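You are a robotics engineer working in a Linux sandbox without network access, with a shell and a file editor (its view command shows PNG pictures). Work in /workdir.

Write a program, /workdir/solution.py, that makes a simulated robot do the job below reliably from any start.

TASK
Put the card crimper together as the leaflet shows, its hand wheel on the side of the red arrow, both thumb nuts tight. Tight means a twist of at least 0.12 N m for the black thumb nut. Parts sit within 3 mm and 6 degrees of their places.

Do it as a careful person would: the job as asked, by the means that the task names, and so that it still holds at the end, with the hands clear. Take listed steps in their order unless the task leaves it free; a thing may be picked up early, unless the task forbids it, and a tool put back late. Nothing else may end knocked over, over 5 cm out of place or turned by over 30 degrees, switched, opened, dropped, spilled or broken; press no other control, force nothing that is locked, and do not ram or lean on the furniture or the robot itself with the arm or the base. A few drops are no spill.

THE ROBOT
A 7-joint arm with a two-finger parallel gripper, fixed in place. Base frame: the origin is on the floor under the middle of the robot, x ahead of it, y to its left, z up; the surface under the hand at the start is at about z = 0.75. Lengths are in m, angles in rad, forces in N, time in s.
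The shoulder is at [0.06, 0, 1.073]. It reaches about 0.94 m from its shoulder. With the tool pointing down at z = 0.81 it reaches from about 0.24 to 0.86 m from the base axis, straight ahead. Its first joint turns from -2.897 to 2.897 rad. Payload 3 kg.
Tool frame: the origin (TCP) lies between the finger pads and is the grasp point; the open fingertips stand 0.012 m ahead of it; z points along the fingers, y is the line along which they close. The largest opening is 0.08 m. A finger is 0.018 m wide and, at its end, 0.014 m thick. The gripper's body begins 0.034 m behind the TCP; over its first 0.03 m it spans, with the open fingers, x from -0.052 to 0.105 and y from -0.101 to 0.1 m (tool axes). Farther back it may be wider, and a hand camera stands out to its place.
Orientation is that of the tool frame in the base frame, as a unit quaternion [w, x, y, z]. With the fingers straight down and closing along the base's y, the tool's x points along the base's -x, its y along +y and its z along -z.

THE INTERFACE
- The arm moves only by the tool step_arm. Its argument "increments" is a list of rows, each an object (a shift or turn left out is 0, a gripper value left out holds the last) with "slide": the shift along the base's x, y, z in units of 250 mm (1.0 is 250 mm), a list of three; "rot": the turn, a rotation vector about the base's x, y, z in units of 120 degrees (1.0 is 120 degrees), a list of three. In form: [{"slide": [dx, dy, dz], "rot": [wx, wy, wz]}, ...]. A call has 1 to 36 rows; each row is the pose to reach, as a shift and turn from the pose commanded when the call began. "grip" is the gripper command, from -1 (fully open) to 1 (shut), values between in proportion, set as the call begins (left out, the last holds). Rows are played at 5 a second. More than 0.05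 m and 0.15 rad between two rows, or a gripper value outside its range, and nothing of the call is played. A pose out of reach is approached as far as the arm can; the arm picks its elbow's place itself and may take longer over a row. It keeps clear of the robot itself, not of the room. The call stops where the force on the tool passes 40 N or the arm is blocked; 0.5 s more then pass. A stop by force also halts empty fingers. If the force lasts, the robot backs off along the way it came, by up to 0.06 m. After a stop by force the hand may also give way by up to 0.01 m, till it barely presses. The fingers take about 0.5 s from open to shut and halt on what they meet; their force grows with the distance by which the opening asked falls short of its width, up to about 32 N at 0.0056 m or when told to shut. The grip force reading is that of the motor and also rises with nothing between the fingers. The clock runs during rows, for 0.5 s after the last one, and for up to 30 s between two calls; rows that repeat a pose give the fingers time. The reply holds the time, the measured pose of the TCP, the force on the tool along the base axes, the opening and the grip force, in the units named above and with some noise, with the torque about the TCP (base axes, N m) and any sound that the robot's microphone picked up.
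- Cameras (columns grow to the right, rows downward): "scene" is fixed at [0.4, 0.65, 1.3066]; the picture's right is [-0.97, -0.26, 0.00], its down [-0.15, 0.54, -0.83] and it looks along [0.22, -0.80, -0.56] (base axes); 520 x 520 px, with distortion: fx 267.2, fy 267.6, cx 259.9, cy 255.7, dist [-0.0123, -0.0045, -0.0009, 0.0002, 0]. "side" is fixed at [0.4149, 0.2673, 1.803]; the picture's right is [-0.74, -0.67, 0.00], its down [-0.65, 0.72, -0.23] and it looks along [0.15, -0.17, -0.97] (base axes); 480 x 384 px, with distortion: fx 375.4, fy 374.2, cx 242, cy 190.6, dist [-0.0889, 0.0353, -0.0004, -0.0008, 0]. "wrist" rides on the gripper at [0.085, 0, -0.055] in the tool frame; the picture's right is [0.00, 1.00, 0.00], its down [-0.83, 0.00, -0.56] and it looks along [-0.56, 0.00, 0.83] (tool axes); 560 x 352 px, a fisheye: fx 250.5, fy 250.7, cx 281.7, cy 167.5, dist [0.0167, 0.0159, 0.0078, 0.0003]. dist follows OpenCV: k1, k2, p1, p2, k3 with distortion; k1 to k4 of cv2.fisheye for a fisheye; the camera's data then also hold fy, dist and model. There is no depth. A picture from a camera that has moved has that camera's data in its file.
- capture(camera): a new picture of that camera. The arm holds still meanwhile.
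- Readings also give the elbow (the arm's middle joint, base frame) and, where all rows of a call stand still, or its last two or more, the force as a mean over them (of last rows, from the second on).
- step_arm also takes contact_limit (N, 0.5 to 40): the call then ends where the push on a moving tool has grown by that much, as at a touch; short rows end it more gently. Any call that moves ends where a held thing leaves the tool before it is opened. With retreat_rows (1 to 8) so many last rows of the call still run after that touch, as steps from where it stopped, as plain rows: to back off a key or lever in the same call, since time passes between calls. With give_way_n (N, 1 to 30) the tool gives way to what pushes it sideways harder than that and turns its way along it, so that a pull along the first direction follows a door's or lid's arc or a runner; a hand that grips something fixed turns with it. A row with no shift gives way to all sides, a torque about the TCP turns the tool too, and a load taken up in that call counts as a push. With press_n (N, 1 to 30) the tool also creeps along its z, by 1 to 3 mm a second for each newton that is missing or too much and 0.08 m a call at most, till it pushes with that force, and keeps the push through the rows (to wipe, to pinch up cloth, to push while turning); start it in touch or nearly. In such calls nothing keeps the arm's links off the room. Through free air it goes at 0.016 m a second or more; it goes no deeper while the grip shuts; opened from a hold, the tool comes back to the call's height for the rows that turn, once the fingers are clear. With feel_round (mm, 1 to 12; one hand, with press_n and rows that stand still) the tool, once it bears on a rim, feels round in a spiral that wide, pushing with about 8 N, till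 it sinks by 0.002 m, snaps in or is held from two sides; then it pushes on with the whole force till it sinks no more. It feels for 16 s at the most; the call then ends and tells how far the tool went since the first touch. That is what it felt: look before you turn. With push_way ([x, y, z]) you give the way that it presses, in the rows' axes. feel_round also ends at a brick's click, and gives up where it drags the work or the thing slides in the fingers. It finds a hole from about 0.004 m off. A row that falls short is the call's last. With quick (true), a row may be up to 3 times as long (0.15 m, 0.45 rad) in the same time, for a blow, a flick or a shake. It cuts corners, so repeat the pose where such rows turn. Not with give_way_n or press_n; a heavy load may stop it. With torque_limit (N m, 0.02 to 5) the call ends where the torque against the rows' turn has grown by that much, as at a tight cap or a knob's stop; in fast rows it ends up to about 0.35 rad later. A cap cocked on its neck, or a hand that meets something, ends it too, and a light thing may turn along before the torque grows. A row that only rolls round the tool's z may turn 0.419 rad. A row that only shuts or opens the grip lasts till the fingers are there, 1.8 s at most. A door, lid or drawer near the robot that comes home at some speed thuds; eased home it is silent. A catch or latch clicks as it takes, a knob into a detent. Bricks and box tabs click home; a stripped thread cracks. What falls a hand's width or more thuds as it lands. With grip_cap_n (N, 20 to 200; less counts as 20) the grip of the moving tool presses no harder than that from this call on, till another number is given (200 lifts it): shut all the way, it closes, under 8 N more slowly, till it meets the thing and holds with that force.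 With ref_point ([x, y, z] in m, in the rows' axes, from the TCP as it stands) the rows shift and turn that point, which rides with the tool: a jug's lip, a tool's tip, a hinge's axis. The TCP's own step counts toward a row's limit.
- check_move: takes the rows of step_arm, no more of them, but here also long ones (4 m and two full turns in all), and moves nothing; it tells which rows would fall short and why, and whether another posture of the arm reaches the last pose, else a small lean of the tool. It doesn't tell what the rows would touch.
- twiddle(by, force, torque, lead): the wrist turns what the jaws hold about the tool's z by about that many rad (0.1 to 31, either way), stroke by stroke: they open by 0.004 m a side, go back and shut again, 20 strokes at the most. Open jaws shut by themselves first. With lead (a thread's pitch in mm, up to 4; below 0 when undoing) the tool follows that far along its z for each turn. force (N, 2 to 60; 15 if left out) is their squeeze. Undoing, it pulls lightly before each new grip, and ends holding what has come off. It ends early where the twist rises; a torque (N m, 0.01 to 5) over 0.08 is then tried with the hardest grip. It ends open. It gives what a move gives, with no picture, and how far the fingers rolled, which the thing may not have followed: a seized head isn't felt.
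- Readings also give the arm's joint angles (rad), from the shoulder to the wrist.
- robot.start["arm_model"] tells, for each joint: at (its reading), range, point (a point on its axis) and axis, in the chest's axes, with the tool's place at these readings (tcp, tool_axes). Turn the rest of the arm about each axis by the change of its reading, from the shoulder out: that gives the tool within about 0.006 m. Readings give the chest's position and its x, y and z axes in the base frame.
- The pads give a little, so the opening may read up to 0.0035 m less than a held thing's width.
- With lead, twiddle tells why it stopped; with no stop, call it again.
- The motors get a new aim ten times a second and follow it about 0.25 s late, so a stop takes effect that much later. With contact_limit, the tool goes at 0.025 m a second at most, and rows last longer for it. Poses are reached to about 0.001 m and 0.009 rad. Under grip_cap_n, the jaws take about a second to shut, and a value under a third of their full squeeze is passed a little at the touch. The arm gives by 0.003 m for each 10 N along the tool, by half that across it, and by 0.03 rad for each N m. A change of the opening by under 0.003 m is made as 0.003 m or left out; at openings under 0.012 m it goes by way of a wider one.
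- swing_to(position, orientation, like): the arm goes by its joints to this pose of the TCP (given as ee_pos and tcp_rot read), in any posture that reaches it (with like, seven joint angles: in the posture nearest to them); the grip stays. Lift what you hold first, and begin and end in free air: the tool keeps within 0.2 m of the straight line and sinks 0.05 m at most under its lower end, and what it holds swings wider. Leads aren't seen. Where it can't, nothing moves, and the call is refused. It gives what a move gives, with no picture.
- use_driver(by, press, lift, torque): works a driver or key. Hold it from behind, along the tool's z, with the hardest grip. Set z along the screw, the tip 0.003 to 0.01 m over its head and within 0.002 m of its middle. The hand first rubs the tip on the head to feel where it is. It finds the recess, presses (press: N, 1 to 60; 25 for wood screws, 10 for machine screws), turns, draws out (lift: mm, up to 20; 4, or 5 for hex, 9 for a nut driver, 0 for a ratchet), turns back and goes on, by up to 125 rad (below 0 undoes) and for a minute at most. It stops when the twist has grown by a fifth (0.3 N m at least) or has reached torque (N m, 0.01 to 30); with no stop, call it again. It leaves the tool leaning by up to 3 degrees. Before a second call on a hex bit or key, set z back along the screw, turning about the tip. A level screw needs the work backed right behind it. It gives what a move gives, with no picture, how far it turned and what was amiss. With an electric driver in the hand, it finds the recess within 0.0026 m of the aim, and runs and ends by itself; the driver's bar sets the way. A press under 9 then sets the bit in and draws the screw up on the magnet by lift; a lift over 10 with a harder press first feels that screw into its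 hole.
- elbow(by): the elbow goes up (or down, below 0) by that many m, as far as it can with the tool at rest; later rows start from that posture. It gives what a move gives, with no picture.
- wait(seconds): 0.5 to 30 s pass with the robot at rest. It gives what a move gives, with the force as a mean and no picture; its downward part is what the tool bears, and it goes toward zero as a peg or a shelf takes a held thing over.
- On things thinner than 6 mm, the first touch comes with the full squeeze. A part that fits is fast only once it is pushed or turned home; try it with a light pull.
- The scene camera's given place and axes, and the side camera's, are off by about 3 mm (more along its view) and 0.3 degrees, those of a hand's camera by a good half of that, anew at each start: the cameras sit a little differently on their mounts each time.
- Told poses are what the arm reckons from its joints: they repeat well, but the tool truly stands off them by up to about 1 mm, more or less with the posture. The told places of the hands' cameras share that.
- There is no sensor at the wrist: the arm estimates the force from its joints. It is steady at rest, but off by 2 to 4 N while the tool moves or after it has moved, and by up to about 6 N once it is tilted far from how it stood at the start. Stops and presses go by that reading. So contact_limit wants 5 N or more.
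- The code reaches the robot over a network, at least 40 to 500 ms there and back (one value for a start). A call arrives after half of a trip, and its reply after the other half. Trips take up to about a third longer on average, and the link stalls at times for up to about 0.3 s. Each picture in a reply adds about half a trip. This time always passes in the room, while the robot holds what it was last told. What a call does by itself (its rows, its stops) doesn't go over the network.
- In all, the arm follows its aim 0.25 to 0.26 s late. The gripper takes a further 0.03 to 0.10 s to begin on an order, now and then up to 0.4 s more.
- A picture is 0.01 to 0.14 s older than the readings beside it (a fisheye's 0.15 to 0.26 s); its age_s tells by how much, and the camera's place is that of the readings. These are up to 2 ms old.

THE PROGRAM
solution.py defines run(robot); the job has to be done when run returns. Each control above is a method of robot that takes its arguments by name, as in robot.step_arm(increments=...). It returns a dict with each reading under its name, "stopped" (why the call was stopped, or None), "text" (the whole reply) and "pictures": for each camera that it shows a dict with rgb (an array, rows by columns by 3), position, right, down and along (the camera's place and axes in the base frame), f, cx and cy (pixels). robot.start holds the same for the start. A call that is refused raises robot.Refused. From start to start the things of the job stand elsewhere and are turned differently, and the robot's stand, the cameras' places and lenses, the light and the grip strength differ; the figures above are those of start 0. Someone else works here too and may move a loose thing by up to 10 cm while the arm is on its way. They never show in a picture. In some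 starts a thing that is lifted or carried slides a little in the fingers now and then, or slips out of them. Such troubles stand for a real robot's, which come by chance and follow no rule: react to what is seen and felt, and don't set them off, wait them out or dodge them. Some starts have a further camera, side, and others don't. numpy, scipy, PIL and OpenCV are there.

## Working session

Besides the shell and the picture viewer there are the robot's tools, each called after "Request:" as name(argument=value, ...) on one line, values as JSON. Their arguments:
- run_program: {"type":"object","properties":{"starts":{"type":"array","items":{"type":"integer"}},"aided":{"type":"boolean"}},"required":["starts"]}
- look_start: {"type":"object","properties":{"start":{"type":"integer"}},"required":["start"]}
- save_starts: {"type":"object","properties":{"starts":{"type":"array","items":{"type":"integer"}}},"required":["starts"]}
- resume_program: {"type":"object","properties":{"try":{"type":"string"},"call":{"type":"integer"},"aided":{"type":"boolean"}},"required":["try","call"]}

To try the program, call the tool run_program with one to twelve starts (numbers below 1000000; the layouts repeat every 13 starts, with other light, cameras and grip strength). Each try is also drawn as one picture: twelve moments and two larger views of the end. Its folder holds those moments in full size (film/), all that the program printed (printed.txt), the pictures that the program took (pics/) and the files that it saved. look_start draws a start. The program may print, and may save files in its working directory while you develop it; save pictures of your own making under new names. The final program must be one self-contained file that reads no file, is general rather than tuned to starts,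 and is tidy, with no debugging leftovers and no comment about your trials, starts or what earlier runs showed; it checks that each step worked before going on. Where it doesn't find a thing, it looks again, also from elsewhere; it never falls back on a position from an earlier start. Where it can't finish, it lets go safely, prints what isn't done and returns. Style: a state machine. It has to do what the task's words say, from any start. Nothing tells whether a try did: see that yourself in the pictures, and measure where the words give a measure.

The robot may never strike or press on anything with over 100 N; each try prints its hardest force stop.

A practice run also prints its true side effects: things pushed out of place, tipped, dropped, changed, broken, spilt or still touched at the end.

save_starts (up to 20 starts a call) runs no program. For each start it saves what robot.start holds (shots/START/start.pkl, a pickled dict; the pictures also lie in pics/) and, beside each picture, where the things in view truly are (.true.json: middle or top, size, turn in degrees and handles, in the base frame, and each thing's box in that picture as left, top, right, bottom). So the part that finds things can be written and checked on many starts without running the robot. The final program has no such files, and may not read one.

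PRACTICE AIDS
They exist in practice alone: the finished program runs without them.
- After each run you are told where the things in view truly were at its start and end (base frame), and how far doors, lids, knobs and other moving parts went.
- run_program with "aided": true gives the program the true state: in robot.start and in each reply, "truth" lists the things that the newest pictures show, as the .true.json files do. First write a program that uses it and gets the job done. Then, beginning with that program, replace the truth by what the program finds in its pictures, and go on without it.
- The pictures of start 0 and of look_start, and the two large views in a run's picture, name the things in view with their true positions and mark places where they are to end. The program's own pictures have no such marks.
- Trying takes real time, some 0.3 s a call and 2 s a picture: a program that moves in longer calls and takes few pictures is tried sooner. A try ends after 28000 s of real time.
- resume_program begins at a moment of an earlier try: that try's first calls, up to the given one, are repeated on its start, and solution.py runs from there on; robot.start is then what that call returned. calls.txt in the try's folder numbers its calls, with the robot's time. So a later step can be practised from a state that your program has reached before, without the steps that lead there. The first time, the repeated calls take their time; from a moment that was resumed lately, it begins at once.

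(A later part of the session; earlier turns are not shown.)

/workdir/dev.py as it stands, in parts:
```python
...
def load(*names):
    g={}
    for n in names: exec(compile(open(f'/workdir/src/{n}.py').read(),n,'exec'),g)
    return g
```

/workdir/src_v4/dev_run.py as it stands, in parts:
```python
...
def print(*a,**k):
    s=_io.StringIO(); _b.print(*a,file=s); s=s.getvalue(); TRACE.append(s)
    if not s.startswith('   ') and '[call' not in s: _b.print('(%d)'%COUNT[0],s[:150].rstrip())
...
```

Request:
run_program(starts=[9,6,3,120,1,7], aided=true)

```text
start 9: the program ran to its end; ended at 2102 s after 873 calls; force stops 0; side effects: crimper idler on the floor; crimper idler was dropped, not set down; crimper driver was dropped, not set down; picture: runs/022_start9/film.png
truly, at the start (base frame, m): crimper frame middle [0.61, 0.05, 0.82], turned -98.0 degrees; hand wheel roller middle [0.721, 0.346, 0.785], turned -81.0 degrees; plain roller middle [0.637, 0.344, 0.785], turned -81.0 degrees; brass pressure block middle [0.546, -0.221, 0.759], turned -94.0 degrees; brass pressure block middle [0.645, -0.256, 0.773], turned 155.0 degrees; crimper bridge middle [0.708, -0.22, 0.771], turned -90.0 degrees; black thumb nut middle [0.639, -0.132, 0.766], turned -96.0 degrees; black thumb nut middle [0.579, -0.308, 0.76], turned 134.0 degrees; bridge board middle [0.668, -0.22, 0.758], turned -90.0 degrees
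truly, at the end (base frame, m): crimper frame middle [0.61, 0.05, 0.82], turned -98.0 degrees; hand wheel roller middle [0.609, 0.039, 0.794], turned -98.0 degrees; plain roller middle [-0.636, 1.597, 0.018], turned -66.0 degrees; brass pressure block middle [0.546, -0.221, 0.759], turned -94.0 degrees; brass pressure block middle [0.645, -0.256, 0.773], turned 155.0 degrees; crimper bridge middle [0.628, -0.38, 0.755], turned 180.0 degrees; black thumb nut middle [0.639, -0.132, 0.766], turned -96.0 degrees; black thumb nut middle [0.579, -0.308, 0.76], turned 134.0 degrees; crimper leaflet middle [0.877, -0.007, 0.883], turned -92.0 degrees; bridge board middle [0.668, -0.22, 0.758], turned -90.0 degrees; roller cradle middle [0.68, 0.341, 0.769], turned -81.0 degrees
(53) FORCED DROP hand wheel roller 23 31 [-80.  97. 152.]
(55) align: dropped
(151) FORCED DROP plain roller 24 29 [-44. -61. 165.]
(153) align: dropped
(188) examine: the plain roller is not where it was seen
(236) examine: the plain roller is not where it was seen
(272) examine: the plain roller is not where it was seen
(308) examine: the plain roller is not where it was seen
(356) examine: the plain roller is not where it was seen
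(416) examine: the plain roller is not where it was seen
(450) examine: the plain roller is not where it was seen
(491) choose: no plain roller is to be seen
(527) examine: the plain roller is not where it was seen
(561) examine: the plain roller is not where it was seen
(602) choose: no plain roller is to be seen
(638) examine: the plain roller is not where it was seen
(667) choose: no plain roller is to be seen
(708) choose: no plain roller is to be seen
(737) choose: no plain roller is to be seen
(766) choose: no plain roller is to be seen
(814) examine: the plain roller is not where it was seen
(843) choose: no plain roller is to be seen
(872) choose: no plain roller is to be seen
(873) Not done: fitting the plain roller, fitting a brass block, fitting a brass block, fitting the bridge, fitting a thumb nut, fitting a thumb nut, the la

start 6: the program ran to its end; ended at 1897 s after 809 calls; force stops 0; side effects: none; picture: runs/022_start6/film.png
truly, at the start (base frame, m): crimper frame middle [0.57, 0.005, 0.82], turned -15.0 degrees; hand wheel roller middle [0.725, 0.233, 0.785], turned -96.0 degrees; plain roller middle [0.642, 0.252, 0.785], turned -96.0 degrees; brass pressure block middle [0.701, -0.151, 0.765], turned 1.0 degrees; brass pressure block middle [0.645, -0.309, 0.773], turned 18.0 degrees; crimper bridge middle [0.712, -0.312, 0.771], turned -111.0 degrees; black thumb nut middle [0.662, -0.203, 0.766], turned -111.0 degrees; black thumb nut middle [0.574, -0.312, 0.76], turned 139.0 degrees
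truly, at the end (base frame, m): crimper frame middle [0.57, 0.006, 0.82], turned -15.0 degrees; hand wheel roller middle [0.581, 0.002, 0.794], turned -16.0 degrees; plain roller middle [0.571, 0.006, 0.83], turned -15.0 degrees; brass pressure block middle [0.638, -0.013, 0.851], turned 165.0 degrees; brass pressure block middle [0.503, 0.024, 0.851], turned -15.0 degrees; crimper bridge middle [0.571, 0.007, 0.871], turned -15.0 degrees; black thumb nut middle [0.642, 0.005, 0.885], turned -179.0 degrees; black thumb nut middle [0.497, 0.006, 0.885], turned -60.0 degrees; crimper leaflet middle [0.915, -0.039, 0.883], turned -92.0 degrees; roller cradle middle [0.683, 0.239, 0.769], turned -96.0 degrees; bridge board middle [0.674, -0.298, 0.758], turned -110.0 degrees
(87) FORCED DROP plain roller 11 24 [ 10. 179. 113.]
(89) align: dropped
(187) FORCED DROP brass block 25 35 [161. -34. 136.]
(189) align: dropped
(232) pick: the brass block has moved
(343) FORCED DROP brass block 15 31 [ 107. -134.  109.]
(345) align: dropped
(425) FORCED DROP bridge 20 28 [  70. -127.  131.]
(427) align: dropped
(569) FORCED DRAG bridge [  -6. -108.    5.] [-0. -0.  1.]
(651) FORCED DROP thumb nut 20 27 [  26. -110.  132.]
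(653) align: dropped
(706) FORCED DRAG thumb nut [  27. -110.    8.] [-0. -0.  1.]
(809) The crimper is together and both thumb nuts are tight.

start 3: the program ran to its end; ended at 1960 s after 828 calls; force stops 0; side effects: none; picture: runs/022_start3/film.png
truly, at the start (base frame, m): crimper frame middle [0.671, 0.196, 0.82], turned 91.0 degrees; hand wheel roller middle [0.721, 0.463, 0.785], turned -80.0 degrees; plain roller middle [0.598, 0.476, 0.776], turned 155.0 degrees; brass pressure block middle [0.568, -0.031, 0.759], turned -94.0 degrees; brass pressure block middle [0.668, -0.172, 0.773], turned 147.0 degrees; crimper bridge middle [0.727, -0.078, 0.771], turned -92.0 degrees; black thumb nut middle [0.684, 0.052, 0.758], turned 178.0 degrees; black thumb nut middle [0.648, 0.056, 0.763], turned -9.0 degrees; bridge board middle [0.687, -0.077, 0.758], turned -92.0 degrees
truly, at the end (base frame, m): crimper frame middle [0.671, 0.196, 0.82], turned 91.0 degrees; hand wheel roller middle [0.671, 0.208, 0.794], turned 91.0 degrees; plain roller middle [0.671, 0.197, 0.829], turned 91.0 degrees; brass pressure block middle [0.669, 0.266, 0.851], turned 91.0 degrees; brass pressure block middle [0.672, 0.127, 0.85], turned -89.0 degrees; crimper bridge middle [0.67, 0.196, 0.87], turned 91.0 degrees; black thumb nut middle [0.651, 0.266, 0.885], turned 28.0 degrees; black thumb nut middle [0.691, 0.127, 0.885], turned 113.0 degrees; roller cradle middle [0.679, 0.457, 0.769], turned -80.0 degrees; crimper leaflet middle [0.933, 0.172, 0.883], turned -91.0 degrees
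(88) align: stopped in row 5: the held thing left the tool; the commanded pose is now the measured one
(164) FORCED DROP brass block 27 34 [-90. -15. 169.]
(166) align: dropped
(259) set_down: stopped in row 5: the held thing left the tool; the commanded pose is now the measured one
(354) set_down: stopped in row 7: the held thing left the tool; the commanded pose is now the measured one
(398) set_down: the hand met something on the way up
(459) align: stopped in row 30: the held thing left the tool; the commanded pose is now the measured one
(635) align: row 1 steps farther than a row can; nothing moved
(717) FORCED DROP thumb nut 15 17 [-169.  -12.  152.]
(719) align: dropped
(828) The crimper is together and both thumb nuts are tight.

start 120: the program ran to its end; ended at 1523 s after 588 calls; force stops 0; side effects: crimper idler was dropped, not set down; crimper block0 was dropped, not set down; picture: runs/022_start120/film.png
truly, at the start (base frame, m): crimper frame middle [0.671, 0.196, 0.82], turned 91.0 degrees; hand wheel roller middle [0.72, 0.463, 0.785], turned -80.0 degrees; plain roller middle [0.597, 0.477, 0.776], turned 155.0 degrees; brass pressure block middle [0.568, -0.031, 0.759], turned -94.0 degrees; brass pressure block middle [0.668, -0.172, 0.773], turned 148.0 degrees; crimper bridge middle [0.727, -0.078, 0.771], turned -92.0 degrees; black thumb nut middle [0.684, 0.052, 0.758], turned 178.0 degrees; black thumb nut middle [0.648, 0.056, 0.763], turned -8.0 degrees
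truly, at the end (base frame, m): crimper frame middle [0.671, 0.196, 0.82], turned 91.0 degrees; hand wheel roller middle [0.67, 0.207, 0.794], turned 91.0 degrees; plain roller middle [0.671, 0.197, 0.829], turned -89.0 degrees; brass pressure block middle [0.672, 0.126, 0.851], turned 91.0 degrees; brass pressure block middle [0.669, 0.267, 0.85], turned -89.0 degrees; crimper bridge middle [0.67, 0.197, 0.87], turned -89.0 degrees; black thumb nut middle [0.651, 0.266, 0.885], turned 30.0 degrees; black thumb nut middle [0.691, 0.127, 0.885], turned 103.0 degrees; roller cradle middle [0.679, 0.457, 0.769], turned -80.0 degrees; crimper leaflet middle [0.947, 0.168, 0.883], turned -92.0 degrees
(53) FORCED DROP hand wheel roller 22 39 [ 122. -101.  131.]
(55) align: dropped
(134) FORCED DROP plain roller 31 36 [ 36.  75. 159.]
(136) align: dropped
(209) FORCED DROP brass block 29 34 [-68. -12. 170.]
(211) align: dropped
(339) FORCED DROP brass block 16 20 [-175.   30.  146.]
(341) align: dropped
(507) align: row 1 steps farther than a row can; nothing moved
(588) The crimper is together and both thumb nuts are tight.

start 1: the program ran to its end; ended at 2575 s after 1110 calls; force stops 0; side effects: none; picture: runs/022_start1/film.png
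truly, at the start (base frame, m): crimper frame middle [0.474, -0.396, 0.82], turned -66.0 degrees; hand wheel roller middle [0.811, -0.214, 0.776], turned -8.0 degrees; plain roller middle [0.7, -0.113, 0.776], turned -128.0 degrees; brass pressure block middle [0.339, -0.549, 0.773], turned -140.0 degrees; brass pressure block middle [0.319, -0.591, 0.773], turned 140.0 degrees; crimper bridge middle [0.383, -0.626, 0.771], turned -132.0 degrees; black thumb nut middle [0.377, -0.506, 0.766], turned -132.0 degrees; black thumb nut middle [0.239, -0.594, 0.762], turned -175.0 degrees; bridge board middle [0.353, -0.6, 0.758], turned -132.0 degrees
truly, at the end (base frame, m): crimper frame middle [0.474, -0.395, 0.82], turned -66.0 degrees; hand wheel roller middle [0.479, -0.406, 0.794], turned -66.0 degrees; plain roller middle [0.475, -0.395, 0.83], turned 114.0 degrees; brass pressure block middle [0.446, -0.332, 0.851], turned 114.0 degrees; brass pressure block middle [0.503, -0.459, 0.851], turned 115.0 degrees; crimper bridge middle [0.476, -0.396, 0.871], turned 114.0 degrees; black thumb nut middle [0.429, -0.339, 0.885], turned 65.0 degrees; black thumb nut middle [0.52, -0.452, 0.885], turned 76.0 degrees; crimper leaflet middle [0.638, -0.66, 0.883], turned -138.0 degrees; bridge board middle [0.354, -0.599, 0.758], turned -132.0 degrees; roller cradle middle [0.721, -0.188, 0.769], turned -142.0 degrees
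(86) FORCED DROP plain roller 19 29 [-46. 176. 133.]
(88) align: dropped
(167) FORCED DROP brass block 14 22 [135. -75. 128.]
(169) align: dropped
(266) pick: the brass block has slipped out
(324) set_down: the hand met something on the way up
(387) FORCED DROP brass block 12 20 [ -5.  67. 119.]
(389) align: dropped
(426) FORCED DRAG brass block [-5. 68. 15.] [-0.  0.  1.]
(497) align: stopped in row 1: the held thing left the tool; the commanded pose is now the measured one
(620) FORCED DROP thumb nut 19 20 [ -9.  11. 161.]
(622) align: dropped
(684) align: stopped in row 8: the held thing left the tool; the commanded pose is now the measured one
(740) examine: the thumb nut is not where it was seen
(839) examine: the thumb nut is not where it was seen
(873) examine: the thumb nut is not where it was seen
(906) examine: the thumb nut is not where it was seen
(960) FORCED DROP thumb nut 27 29 [  2. -57. 167.]
(962) align: dropped
(998) FORCED DRAG thumb nut [  2. -94.   8.] [ 0.  0. -1.]
(1110) The crimper is together and both thumb nuts are tight.

start 7: the program ran to its end; ended at 1086 s after 407 calls; force stops 0; side effects: none; picture: runs/022_start7/film.png
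truly, at the start (base frame, m): crimper frame middle [0.422, 0.475, 0.82], turned -21.0 degrees; hand wheel roller middle [0.329, 0.765, 0.785], turned -57.0 degrees; plain roller middle [0.116, 0.663, 0.768], turned -64.0 degrees; brass pressure block middle [0.676, 0.305, 0.773], turned -54.0 degrees; brass pressure block middle [0.622, 0.262, 0.765], turned 32.0 degrees; crimper bridge middle [0.722, 0.37, 0.771], turned -51.0 degrees; black thumb nut middle [0.607, 0.325, 0.766], turned -51.0 degrees; black thumb nut middle [0.729, 0.269, 0.766], turned 32.0 degrees
truly, at the end (base frame, m): crimper frame middle [0.422, 0.475, 0.82], turned -22.0 degrees; hand wheel roller middle [0.432, 0.472, 0.794], turned -22.0 degrees; plain roller middle [0.422, 0.475, 0.83], turned 158.0 degrees; brass pressure block middle [0.357, 0.501, 0.851], turned -21.0 degrees; brass pressure block middle [0.488, 0.45, 0.851], turned 158.0 degrees; crimper bridge middle [0.423, 0.476, 0.871], turned -22.0 degrees; black thumb nut middle [0.495, 0.467, 0.885], turned 137.0 degrees; black thumb nut middle [0.35, 0.483, 0.885], turned -128.0 degrees; crimper leaflet middle [0.627, 0.745, 0.883], turned -44.0 degrees; bridge board middle [0.69, 0.345, 0.758], turned -51.0 degrees
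(54) FORCED DROP hand wheel roller 15 26 [-80. 162. 129.]
(56) align: dropped
(133) FORCED DROP plain roller 17 34 [-185.   98.  111.]
(135) align: dropped
(171) examine: the plain roller is not where it was seen
(407) The crimper is together and both thumb nuts are tight.
```

```bash
cd /workdir && for s in 6 1; do echo == $s; grep -n -A14 "FORCED DRAG" runs/022_start$s/trace.txt | cut -c1-220; done; echo; grep -n -B12 -A6 "on the way up\|steps farther" runs/022_start{3,1,120}/trace.txt | cut -c1-260
```

```text
== 6
293:FORCED DRAG bridge [  -6. -108.    5.] [-0. -0.  1.]
294-   drag [-10.49 -38.6    0.  ] [-0.43  0.    0.4  -0.01  2.75  0.71] [-0.  0. -1.] [-2.3 -1.4  4.7]
295-   dragged [-1.7  3.2  5.5]
296-OVERVIEW [call 575, t 1171, cpu 197] 
297-   frame 0.72 True [-0.57 -0.15  0.13 -1.41 -0.32 -0.71]
298-CALIBRATE [call 592, t 1191, cpu 198] 
299-   found 0.78767884 0.7331360166045722 mount [-1.43 -0.37  0.95 -0.49  0.08 -4.93]
300-    bridge 0.85 [ 526.52 -134.43  755.17]
301-    thumb nut 0.93 [ 514.01 -296.67  757.54]
302-    thumb nut 0.88 [ 575.05 -312.59  758.89]
303-    board 0.72 [ 674.55 -298.28  749.28]
304-    board 0.6 [683.1  238.7  749.46]
305-   fittings [0.12 0.09 0.16 0.73]
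306-   fittings [0.04 0.61 0.09 0.11]
307-HAUL [call 602, t 1211, cpu 208] 
--
356:FORCED DRAG thumb nut [  27. -110.    8.] [-0. -0.  1.]
357-   drag [-20.21 -34.52  -0.01] [-0.55 -0.05  0.62  1.3   1.83 -5.34] [ 0.  0. -1.] [-2.5 -4.5  2.6]
358-   dragged [-1.5  1.2  4.9]
359-OVERVIEW [call 712, t 1435, cpu 235] 
360-   frame 0.6 True [-0.32  0.94  0.22  0.31 -1.34 -7.98]
361-CALIBRATE [call 729, t 1456, cpu 236] 
362-   found 0.7191527 0.6781635638072764 mount [-1.43 -0.37  0.95 -0.49  0.08 -4.93]
363-    thumb nut 0.9 [ 548.53 -141.72  758.26]
364-    thumb nut 0.8 [ 574.45 -311.74  759.68]
365-    board 0.72 [ 673.87 -298.07  749.39]
366-    board 0.54 [683.31 238.66 749.51]
367-   fittings [0.13 0.09 0.16 0.69]
368-   fittings [0.05 0.61 0.07 0.07]
369-HAUL [call 739, t 1476, cpu 245] 
370-CHOOSE [call 739, t 1476, cpu 245] 
== 1
228:FORCED DRAG brass block [-5. 68. 15.] [-0.  0.  1.]
229-   drag [69.3   9.86  0.01] [ 0.42  0.36  0.53 -2.16 -0.18  4.37] [-0.31 -0.13 -0.94] [-1.3  0.2  0.8]
230-   dragged [-1.   0.7  0.8]
231-OVERVIEW [call 432, t 915, cpu 161] 
232-   frame 0.75 True [ 0.33 -0.44 -0.23 -0.83 -5.9   0.61]
233-CALIBRATE [call 449, t 935, cpu 162] 
234-   found 0.8067582 0.7338448341389617 mount [-0.89 -0.98  3.49 -0.96 -0.62  1.66]
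235-    bridge 0.76 [ 383.03 -627.1   769.75]
236-    brass block 0.61 [ 557.69 -364.28  758.99]
237-    thumb nut 0.84 [ 376.64 -506.2   765.58]
238-    thumb nut 0.77 [ 239.   -593.85  761.09]
239-    board 0.53 [ 722.77 -190.03  749.81]
240-    board 0.6 [ 353.49 -600.37  749.71]
241-   fittings [0.18 0.66 0.14 0.16]
242-   fittings [0.11 0.12 0.05 1.45]
--
521:FORCED DRAG thumb nut [  2. -94.   8.] [ 0.  0. -1.]
522-   drag [-65.05  25.85  -0.02] [-0.46 -0.33  1.33  2.    0.68 -4.45] [ 0. -0. -1.] [-0.3  0.7  1.3]
523-   dragged [0.9 1.7 6.3]
524-OVERVIEW [call 1004, t 2208, cpu 331] 
525-   frame 0.68 True [-0.06 -0.26 -1.21 -1.02 -2.97  2.5 ]
526-CALIBRATE [call 1021, t 2230, cpu 332] 
527-   found 0.7515746 0.697734682352377 mount [-0.89 -0.98  3.49 -0.96 -0.62  1.66]
528-    thumb nut 0.85 [ 327.97 -410.47  754.56]
529-    board 0.61 [ 354.86 -600.53  749.68]
530-    board 0.56 [ 722.51 -188.9   749.93]
531-   fittings [0.13 0.11 0.19 0.72]
532-   fittings [0.04 0.59 0.1  0.11]
533-HAUL [call 1030, t 2248, cpu 338] 
534-CHOOSE [call 1030, t 2248, cpu 338] 
535-EXAMINE [call 1030, t 2248, cpu 338] 

runs/022_start3/trace.txt-210-   fittings [0.14 0.58 0.09 0.09]
runs/022_start3/trace.txt-211-   fittings [0.07 0.09 0.01 1.51]
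runs/022_start3/trace.txt-212-HAUL [call 383, t 747, cpu 149] 
runs/022_start3/trace.txt-213-CHOOSE [call 383, t 747, cpu 149] 
runs/022_start3/trace.txt-214-EXAMINE [call 383, t 747, cpu 149] 
runs/022_start3/trace.txt-215-   examine brass block 0.77 [ 579.26 -178.9   765.5 ] [-0.  0. -1.]
runs/022_start3/trace.txt-216-   plan 6.05 True [ 2.12 -0.   -3.62] [-0.71  0.    0.71] 0.034600000000000006 [ 0.63 -0.16  0.77]
runs/022_start3/trace.txt-217-PICK [call 390, t 773, cpu 157] [-0.11  0.39 -0.21  2.17  0.05  0.65 -0.72]
runs/022_start3/trace.txt-218-   last look 0.74 [ -1.02   0.93  -0.05  -2.5    0.99 -13.2 ]
runs/022_start3/trace.txt-219-   gap 0.0184 [-2.5 -1.6  0.3]
runs/022_start3/trace.txt-220-SET_DOWN [call 397, t 792, cpu 157] 
runs/022_start3/trace.txt-221-   [398 step_arm] stopped in row 2: the held thing left the tool; the commanded pose is now the measured one [] {'wrist_force': [-0.8, -1.8, 1.4], 'ft_torque': [0.09, -0.01, 0.0], 'finger_gap': 0.0, "joints allow a turn about the 
runs/022_start3/trace.txt:222:set_down: the hand met something on the way up
runs/022_start3/trace.txt-223-RECOVER [call 398, t 793, cpu 157] 
runs/022_start3/trace.txt-224-OVERVIEW [call 401, t 800, cpu 157] 
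runs/022_start3/trace.txt-225-   frame 0.67 True [ 1.37  0.38 -0.33  1.63 -0.86  6.44]
runs/022_start3/trace.txt-226-CALIBRATE [call 418, t 818, cpu 158] 
runs/022_start3/trace.txt-227-   found 0.6724334 0.7068657661012053 mount [-1.31  0.45  2.61 -5.19 -1.01 -4.92]
runs/022_start3/trace.txt-228-    bridge 0.68 [727.76 -77.83 769.23]
--
runs/022_start3/trace.txt-329-    board 0.59 [678.28 456.95 749.8 ]
runs/022_start3/trace.txt-330-   fittings [0.08 0.08 0.14 0.64]
runs/022_start3/trace.txt-331-   fittings [0.01 0.54 0.06 0.07]
runs/022_start3/trace.txt-332-HAUL [call 617, t 1232, cpu 230] 
runs/022_start3/trace.txt-333-CHOOSE [call 617, t 1232, cpu 230] 
runs/022_start3/trace.txt-334-EXAMINE [call 617, t 1232, cpu 230] 
runs/022_start3/trace.txt-335-   examine thumb nut 0.8 [740.1   43.03 759.12] [0. 0. 1.]
runs/022_start3/trace.txt-336-   plan 1.2 False [0. 0. 7.] [ 0.  0. -1.] 0.043 [0.65 0.27 0.88]
runs/022_start3/trace.txt-337-PICK [call 626, t 1258, cpu 232] [-0.02  0.57  0.05  1.84  0.04  0.66 -0.77]
runs/022_start3/trace.txt-338-   last look 0.74 [ 0.26  0.59 -0.05  1.72  1.25  0.01]
runs/022_start3/trace.txt-339-   gap 0.0262 [-2.7 -1.1 -1.1]
runs/022_start3/trace.txt-340-ALIGN [call 634, t 1273, cpu 232] [-0.1   0.79  0.18  1.65 -0.18  0.72 -1.48]
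runs/022_start3/trace.txt:341:align: row 1 steps farther than a row can; nothing moved
runs/022_start3/trace.txt-342-RECOVER [call 635, t 1273, cpu 232] 
runs/022_start3/trace.txt-343-ALIGN [call 637, t 1279, cpu 232] [-0.13  0.55  0.23  1.65 -0.14  0.96 -1.51]
runs/022_start3/trace.txt-344-   hold 0 [0.82 0.78 0.78] [ 0.28  0.02  0.2   0.54  0.73 -0.  ]
runs/022_start3/trace.txt-345-   hold 0 [0.85 0.81 0.81] [-0.14  0.01  0.08  0.87 -0.04 -0.  ]
runs/022_start3/trace.txt-346-   frame 0.68 True [ 0.21  0.53 -0.25 -0.32  3.71  3.71]
runs/022_start3/trace.txt-347-   hold 0 [0.79 0.77 0.77] [ 0.04 -0.02 -0.    0.76  0.76 -0.01]
--
runs/022_start1/trace.txt-163-   fittings [0.18 0.68 0.12 0.18]
runs/022_start1/trace.txt-164-   fittings [0.13 0.13 0.06 1.52]
runs/022_start1/trace.txt-165-HAUL [call 309, t 640, cpu 109] 
runs/022_start1/trace.txt-166-CHOOSE [call 309, t 640, cpu 109] 
runs/022_start1/trace.txt-167-EXAMINE [call 309, t 640, cpu 109] 
runs/022_start1/trace.txt-168-   examine brass block 0.68 [ 619.71 -347.34  759.31] [0.34 0.94 0.  ]
runs/022_start1/trace.txt-169-   plan 4.85 True [ 0.   10.12  8.62] [-0.   -0.71 -0.71] 0.039 [ 0.6  -0.31  0.77]
runs/022_start1/trace.txt-170-PICK [call 316, t 666, cpu 114] [-0.42  0.67 -0.14  1.71  0.04  0.84 -0.71]
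runs/022_start1/trace.txt-171-   last look 0.7 [-0.14 -0.1  -0.04  0.3   0.41 -4.53]
runs/022_start1/trace.txt-172-   gap 0.0227 [-0.8  2.1  2. ]
runs/022_start1/trace.txt-173-SET_DOWN [call 323, t 683, cpu 114] 
runs/022_start1/trace.txt-174-   [324 step_arm] stopped in row 3: the held thing left the tool; the commanded pose is now the measured one [] {'wrist_force': [-1.3, 0.4, 0.2], 'ft_torque': [-0.12, -0.05, -0.07], 'finger_gap': 0.0, "joints allow a turn about th
runs/022_start1/trace.txt:175:set_down: the hand met something on the way up
runs/022_start1/trace.txt-176-RECOVER [call 324, t 684, cpu 114] 
runs/022_start1/trace.txt-177-OVERVIEW [call 327, t 691, cpu 114] 
runs/022_start1/trace.txt-178-   frame 0.67 True [ 1.07  0.52 -0.34  2.28 -4.84 -3.28]
runs/022_start1/trace.txt-179-CALIBRATE [call 344, t 712, cpu 115] 
runs/022_start1/trace.txt-180-   found 0.81551635 0.7198636933564065 mount [-0.89 -0.98  3.49 -0.96 -0.62  1.66]
runs/022_start1/trace.txt-181-    bridge 0.68 [ 383.42 -626.99  769.77]
--
runs/022_start120/trace.txt-260-PICK [call 473, t 968, cpu 153] [ 0.2   0.42 -0.11  2.06 -0.02  0.74 -0.68]
runs/022_start120/trace.txt-261-   last look 0.7 [ 0.29  0.31  0.01  1.07 -0.19  6.84]
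runs/022_start120/trace.txt-262-   gap 0.0115 [0.4 1.9 4.6]
runs/022_start120/trace.txt-263-SET_DOWN [call 482, t 990, cpu 153] 
runs/022_start120/trace.txt-264-CHOOSE [call 489, t 1006, cpu 153] 
runs/022_start120/trace.txt-265-EXAMINE [call 489, t 1006, cpu 153] 
runs/022_start120/trace.txt-266-   examine thumb nut 0.84 [683.35  51.75 758.17] [-0. -0.  1.]
runs/022_start120/trace.txt-267-   plan 1.2 False [0. 0. 7.] [ 0.  0. -1.] 0.043 [0.65 0.27 0.88]
runs/022_start120/trace.txt-268-PICK [call 498, t 1022, cpu 155] [ 0.09  0.44 -0.05  2.07  0.15  0.56 -0.86]
runs/022_start120/trace.txt-269-   last look 0.62 [-0.03  0.27 -0.05  0.27 -1.38 -0.  ]
runs/022_start120/trace.txt-270-   gap 0.0271 [-1.7  1.2  2.3]
runs/022_start120/trace.txt-271-ALIGN [call 506, t 1038, cpu 155] [ 0.04  0.65  0.04  1.91 -0.04  0.59 -1.45]
runs/022_start120/trace.txt:272:align: row 1 steps farther than a row can; nothing moved
runs/022_start120/trace.txt-273-RECOVER [call 507, t 1038, cpu 155] 
runs/022_start120/trace.txt-274-ALIGN [call 509, t 1044, cpu 155] [ 0.02  0.38  0.07  1.91 -0.03  0.86 -1.46]
runs/022_start120/trace.txt-275-   hold 0 [0.78 0.76 0.76] [ 0.15  0.3  -0.08 -1.06 -0.84  0.  ]
runs/022_start120/trace.txt-276-   hold 0 [0.84 0.81 0.81] [ 0.04  0.01 -0.05 -0.52  0.19 -0.  ]
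runs/022_start120/trace.txt-277-   frame 0.68 True [ 0.55 -0.83  0.71 -4.26 -1.    2.6 ]
runs/022_start120/trace.txt-278-   hold 0 [0.79 0.76 0.76] [ 0.14 -0.02 -0.09  0.36 -0.04 -0.  ]
```

View /workdir/runs/022_start9/film.png

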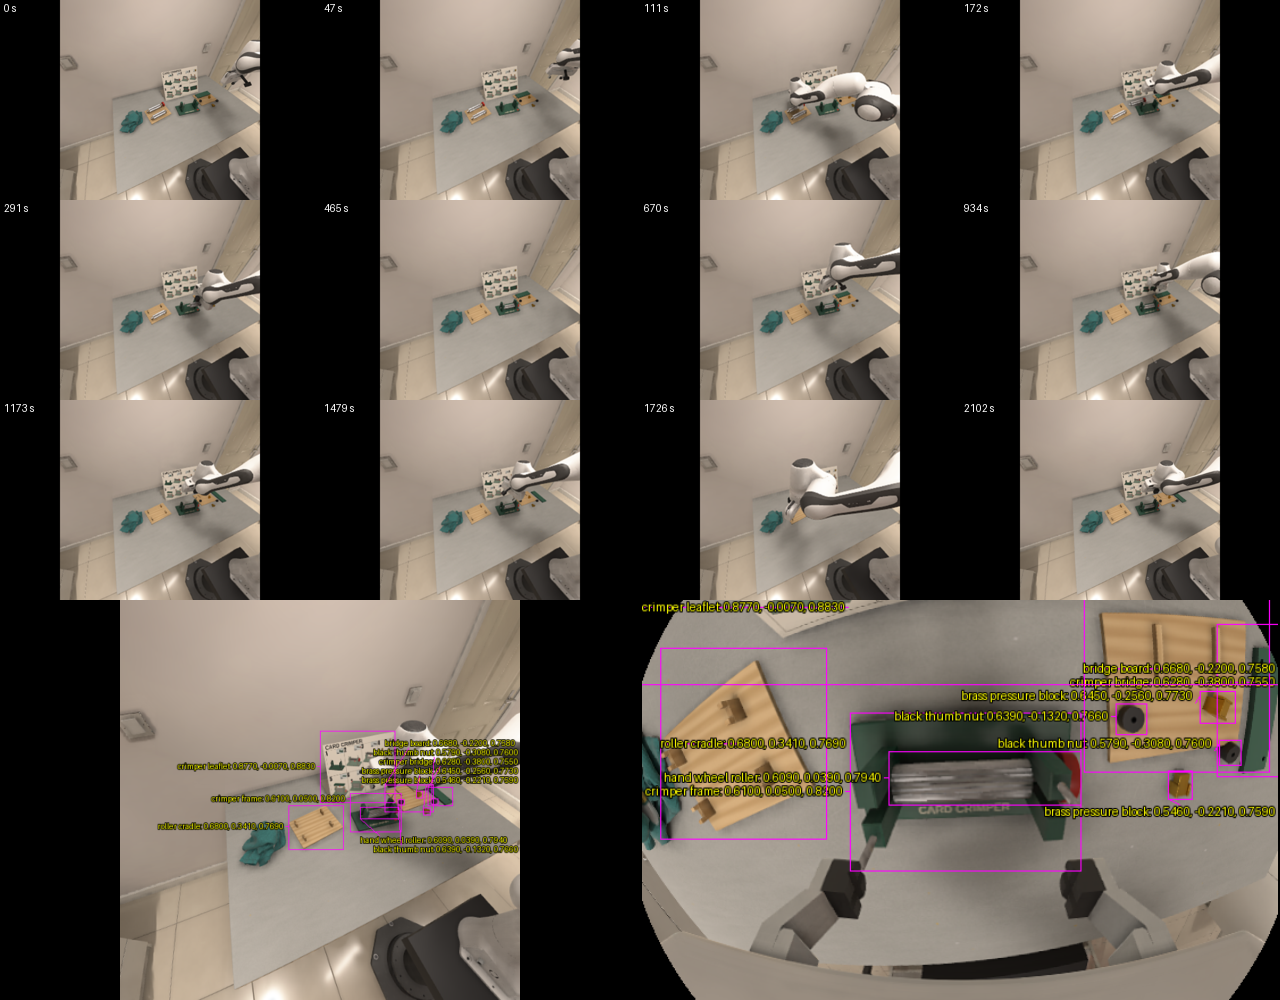

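```bash
cd /workdir && cat > t40.py <<'EOF'
import pickle,numpy as np,sys
np.set_printoptions(precision=3,suppress=True,linewidth=200)
for run,n in (('022_start3',635),('022_start120',507)):
    L=pickle.load(open(f'runs/{run}/log.pkl','rb'))
    for k in range(n-3,n+2):
        name,kw,r=L['calls'][k-1]
        print(k,name,{a:b for a,b in kw.items() if a!='increments'},len(kw.get('increments',[])), r if isinstance(r,str) else (r['ee_pos'],r['stopped']))
        if isinstance(r,str):
            for row in kw['increments'][:8]: print('    ',np.array(row['slide'])*250,np.array(row['rot'])*120)
EOF
python3 t40.py; grep -c . runs/022_start1/trace.txt; sed -n 330,470p runs/022_start1/trace.txt | cut -c1-200
```

```text
632 step_arm {'contact_limit': 8} 9 ([0.7403, 0.0438, 0.7662], None)
633 step_arm {'grip': 1.0} 3 ([0.7402, 0.0437, 0.7661], None)
634 step_arm {} 6 ([0.7404, 0.0437, 0.7963], None)
635 step_arm {} 18 row 1 steps farther than a row can; nothing moved
     [-1.252  2.662 90.533] [-0.007  0.006 -1.628]
     [-3.77   7.972 96.196] [-0.022  0.019 -4.883]
     [ -7.63   15.862 104.69 ] [-0.043  0.036 -9.766]
     [-11.577  23.669 113.184] [ -0.063   0.05  -14.649]
     [-15.61   31.393 120.252] [ -0.083   0.062 -19.532]
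     [-19.742  39.018 120.292] [ -0.1     0.072 -24.415]
     [-23.956  46.557 122.077] [ -0.117   0.08  -29.298]
     [-28.253  54.011 123.839] [ -0.132   0.086 -34.181]
636 wait {'seconds': 1} 0 ([0.7404, 0.044, 0.7965], None)
504 step_arm {'contact_limit': 8} 9 ([0.6838, 0.0519, 0.7659], None)
505 step_arm {'grip': 1.0} 3 ([0.6837, 0.0519, 0.7659], None)
506 step_arm {} 6 ([0.6831, 0.052, 0.7952], None)
507 step_arm {} 17 row 1 steps farther than a row can; nothing moved
     [ -0.831   2.059 101.489] [ 0.002 -0.    -1.568]
     [ -2.5     6.17  104.858] [ 0.005 -0.001 -4.703]
     [ -5.06   12.296 106.932] [ 0.01  -0.002 -9.406]
     [ -7.678  18.378 109.488] [  0.015  -0.002 -14.109]
     [-10.354  24.414 109.873] [  0.021  -0.001 -18.812]
     [-13.088  30.404 109.894] [  0.026   0.    -23.515]
     [-15.886  36.341 109.906] [  0.032   0.002 -28.219]
     [-18.74   42.231 109.925] [  0.037   0.004 -32.922]
508 wait {'seconds': 1} 0 ([0.6832, 0.052, 0.7955], None)
578
   frame 0.71 True [ 0.69 -0.19  0.03  0.65 -1.69  0.31]
CALIBRATE [call 642, t 1319, cpu 213] 
   found 0.7204168 0.6617490755967051 mount [-0.89 -0.98  3.49 -0.96 -0.62  1.66]
    thumb nut 0.88 [ 238.71 -593.95  759.71]
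    thumb nut 0.61 [286.54 -16.63 775.41]
    board 0.66 [ 353.15 -599.81  749.51]
    board 0.59 [ 722.4  -189.02  749.98]
   fittings [0.12 0.11 0.2  0.68]
   fittings [0.05 0.65 0.12 0.13]
HAUL [call 651, t 1338, cpu 220] 
CHOOSE [call 651, t 1338, cpu 220] 
EXAMINE [call 651, t 1338, cpu 220] 
   examine thumb nut 0.76 [ 238.79 -594.19  761.4 ] [-0.48  0.43  0.76]
   plan 0.8 True [0.   5.62 9.52] [-0.   -0.58 -0.82] 0.043 [ 0.19 -0.56  0.76]
PICK [call 658, t 1360, cpu 223] [-0.97  0.6  -0.32  1.88  0.18  0.76 -0.79]
   last look 0.71 [-0.62  0.26  0.08  0.12 -0.52  1.49]
   gap 0.027 [0.  0.9 1.8]
SET_DOWN [call 665, t 1373, cpu 223] 
   hold 1 [0.68 0.75 0.73] [ 1.03  0.3  -1.57 -9.98 14.54 -6.76]
CHOOSE [call 671, t 1384, cpu 224] 
EXAMINE [call 671, t 1384, cpu 224] 
   examine thumb nut 0.83 [ 193.54 -561.63  758.18] [-0.  0.  1.]
   plan 0.0 False [0. 0. 7.] [ 0.  0. -1.] 0.043 [ 0.52 -0.45  0.88]
PICK [call 676, t 1392, cpu 226] [-0.97  0.49 -0.36  2.07  0.18  0.68 -0.8 ]
   last look 0.85 [-1.17 -0.12  0.05  2.2  -0.4   0.01]
   gap 0.0262 [0.  0.6 0.9]
ALIGN [call 683, t 1408, cpu 226] [-1.43  0.55  0.08  2.1  -0.09  0.5  -2.75]
   [684 step_arm] stopped in row 8: the held thing left the tool; the commanded pose is now the measured one [] {'wrist_force': [-0.2, 0.5, 0.6], 'ft_torque': [-0.04, 0.0, 0.29], 'finger_gap': 0.0, "j
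align: stopped in row 8: the held thing left the tool; the commanded pose is now the measured one
RECOVER [call 684, t 1411, cpu 226] 
OVERVIEW [call 687, t 1417, cpu 226] 
   frame 0.54 True [ 0.9   0.44 -2.03  0.7  -2.13 -2.79]
CALIBRATE [call 704, t 1439, cpu 227] 
   found 0.69640404 0.6649551858417657 mount [-0.89 -0.98  3.49 -0.96 -0.62  1.66]
    thumb nut 0.82 [ 257.94 -539.    753.47]
    thumb nut 0.59 [284.71 -18.41 762.2 ]
    thumb nut 0.0 [ 831.88 -597.5   775.6 ]
    thumb nut 0.59 [279.38  30.72 768.07]
    thumb nut 0.46 [ 293.91 -104.54  781.66]
    thumb nut 0.6 [276.58  57.98 760.41]
    board 0.62 [ 355.12 -600.78  749.58]
    board 0.54 [ 722.77 -188.24  749.83]
   fittings [0.11 0.09 0.17 0.7 ]
   fittings [0.07 0.53 0.09 0.09]
HAUL [call 713, t 1460, cpu 239] 
CHOOSE [call 713, t 1460, cpu 239] 
EXAMINE [call 713, t 1460, cpu 239] 
   examine thumb nut 0.81 [ 254.79 -540.51  758.45] [ 0. -0. -1.]
   plan 4.39 True [-0.63  1.1  -8.22] [ 0.21 -0.37  0.91] 0.037 [ 0.3  -0.58  0.77]
PICK [call 719, t 1484, cpu 251] [-0.88  0.5  -0.33  2.07  0.18  0.66 -0.79]
   last look 0.89 [-0.49 -0.16 -0.5  -2.33  0.55 -0.01]
   gap 0.0253 [1.3 1.1 2.2]
SET_DOWN [call 726, t 1509, cpu 251] 
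   hold 0 [0.89 0.84 0.84] [-0.39  0.32 -0.06 -1.87  0.21  0.87]
CHOOSE [call 734, t 1530, cpu 252] 
EXAMINE [call 734, t 1530, cpu 252] 
   examine thumb nut 0.08 [260.33  45.7  764.66] [-0.31  0.94  0.13]
examine: the thumb nut is not where it was seen
RECOVER [call 740, t 1541, cpu 253] 
SWEEP [call 742, t 1547, cpu 253] 
   frame 0.63 True [-0.87 -0.53 -2.41 -0.85 -4.17  6.64]
OVERVIEW [call 755, t 1568, cpu 254] 
CALIBRATE [call 772, t 1587, cpu 255] 
   found 0.67649144 0.6474511483040144 mount [-0.89 -0.98  3.49 -0.96 -0.62  1.66]
    thumb nut 0.61 [ 294.01 -580.44  770.73]
    thumb nut 0.62 [287.36 -23.5  771.34]
    board 0.66 [ 354.42 -599.42  749.47]
    board 0.55 [ 722.28 -189.18  749.93]
   fittings [0.11 0.09 0.17 0.7 ]
   fittings [0.09 0.55 0.08 0.11]
HAUL [call 781, t 1608, cpu 264] 
CHOOSE [call 781, t 1608, cpu 264] 
EXAMINE [call 781, t 1608, cpu 264] 
   examine thumb nut 0.71 [ 292.7  -581.46  770.87] [1.   0.01 0.  ]
   plan 2.84 True [-0.    8.46  4.22] [-0.   -0.82 -0.57] 0.043 [ 0.25 -0.62  0.77]
PICK [call 787, t 1630, cpu 270] [-0.89  0.59 -0.31  1.86  0.17  0.79 -0.79]
   last look 0.81 [-0.03  0.16 -0.05 -0.01  0.78 -0.18]
   gap 0.0255 [0.9 1.3 3. ]
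SET_DOWN [call 794, t 1648, cpu 270] 
   hold 0 [0.79 0.73 0.54] [ 0.13  0.22  0.17 -0.85 -0.65  1.24]
CHOOSE [call 800, t 1660, cpu 271] 
EXAMINE [call 800, t 1660, cpu 271] 
   examine thumb nut 0.84 [ 250.84 -626.02  766.7 ] [0. 0. 1.]
   plan 0.0 False [0. 0. 7.] [ 0.  0. -1.] 0.043 [ 0.52 -0.45  0.88]
PICK [call 806, t 1673, cpu 273] [-0.98  0.65 -0.31  1.76  0.18  0.83 -0.79]
   last look 0.81 [-0.26 -0.64 -0.07  0.48  0.61  0.01]
   gap 0.027 [-0.6  1.4  1.8]
ALIGN [call 813, t 1688, cpu 273] [-1.39  0.7   0.13  1.78 -0.14  0.66 -2.75]
   hold 0 [0.84 0.8  0.8 ] [-0.22  0.27  0.09  1.71  0.39  0.01]
   hold 0 [0.86 0.83 0.82] [-0.13  0.04  0.07 -0.21 -0.23 -0.  ]
   frame 0.6 True [-0.33  0.33  0.23  0.93 -1.22  1.57]
   hold 0 [0.83 0.8  0.8 ] [-0.02 -0.01  0.02  0.99 -0.37 -0.  ]
   frame 0.6 True [ 0.1   0.14 -0.02  1.85 -1.61 -0.52]
INSERT [call 820, t 1700, cpu 274] [-0.68  0.48 -0.12  1.83  0.08  0.85 -0.7 ]
   lowered True 6.6 [-1.5  1.4  2.1]
SCREW [call 824, t 1706, cpu 274] 
   twiddled None 18.675 0.8967
   twiddled None 15.708 0.8966
   twiddled the twist at the wrist rose to the torque asked for 2.496 0.8971
VERIFY [call 828, t 1853, cpu 275] 
   frame 0.7 True [ 0.43  0.63 -0.18 -0.51 -0.56  5.21]
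   over [0.86, 0.81]
   verify 0.86 [ 0.01 -0.24  0.17] 1.2
CHOOSE [call 834, t 1862, cpu 275] 
EXAMINE [call 834, t 1862, cpu 275] 
   examine thumb nut 0.05 [273.26 -10.74 759.93] [-0.41 -0.53  0.74]
examine: the thumb nut is not where it was seen
RECOVER [call 839, t 1872, cpu 277] 
OVERVIEW [call 841, t 1878, cpu 277] 
   frame 0.63 True [ 0.28 -0.98 -1.47  0.75  0.32 -2.05]
CALIBRATE [call 858, t 1899, cpu 278] 
   found 0.68714935 0.6516516459640204 mount [-0.89 -0.98  3.49 -0.96 -0.62  1.66]
    thumb nut 0.0 [ 832.5  -598.12  769.6 ]
    thumb nut 0.46 [284.04 -12.9  771.04]
    thumb nut 0.58 [279.73  29.92 763.11]
    thumb nut 0.45 [287.57 -69.59 761.7 ]
    thumb nut 0.47 [276.59  58.98 775.82]
    thumb nut 0.68 [290.85 -56.35 761.87]
    board 0.66 [ 354.3  -599.84  749.33]
    board 0.57 [ 722.42 -189.18  749.62]
   fittings [0.12 0.11 0.16 0.71]
   fittings [0.06 0.58 0.08 0.1 ]
HAUL [call 867, t 1918, cpu 287] 
CHOOSE [call 867, t 1918, cpu 287] 
EXAMINE [call 867, t 1918, cpu 287] 
   examine thumb nut 0.09 [274.42 -43.2  768.89] [-0.66  0.72  0.23]
examine: the thumb nut is not where it was seen
RECOVER [call 873, t 1939, cpu 289] 
OVERVIEW [call 875, t 1946, cpu 289] 
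   frame 0.67 True [-0.34 -0.39 -0.63  1.05 -1.26  3.6 ]
CALIBRATE [call 892, t 1965, cpu 290] 
   found 0.74462354 0.6988794741478174 mount [-0.89 -0.98  3.49 -0.96 -0.62  1.66]
    thumb nut 0.55 [290.25 -69.67 768.86]
    thumb nut 0.49 [869.77   8.18 761.72]
    thumb nut 0.48 [286.94  -9.04 764.4 ]
    thumb nut 0.59 [279.88  30.92 758.92]
    thumb nut 0.47 [285.8  -26.37 771.58]
    thumb nut 0.61 [278.77  36.93 783.59]
    board 0.71 [ 354.28 -600.41  749.69]
    board 0.61 [ 722.23 -189.23  749.89]
   fittings [0.13 0.09 0.19 0.67]
```

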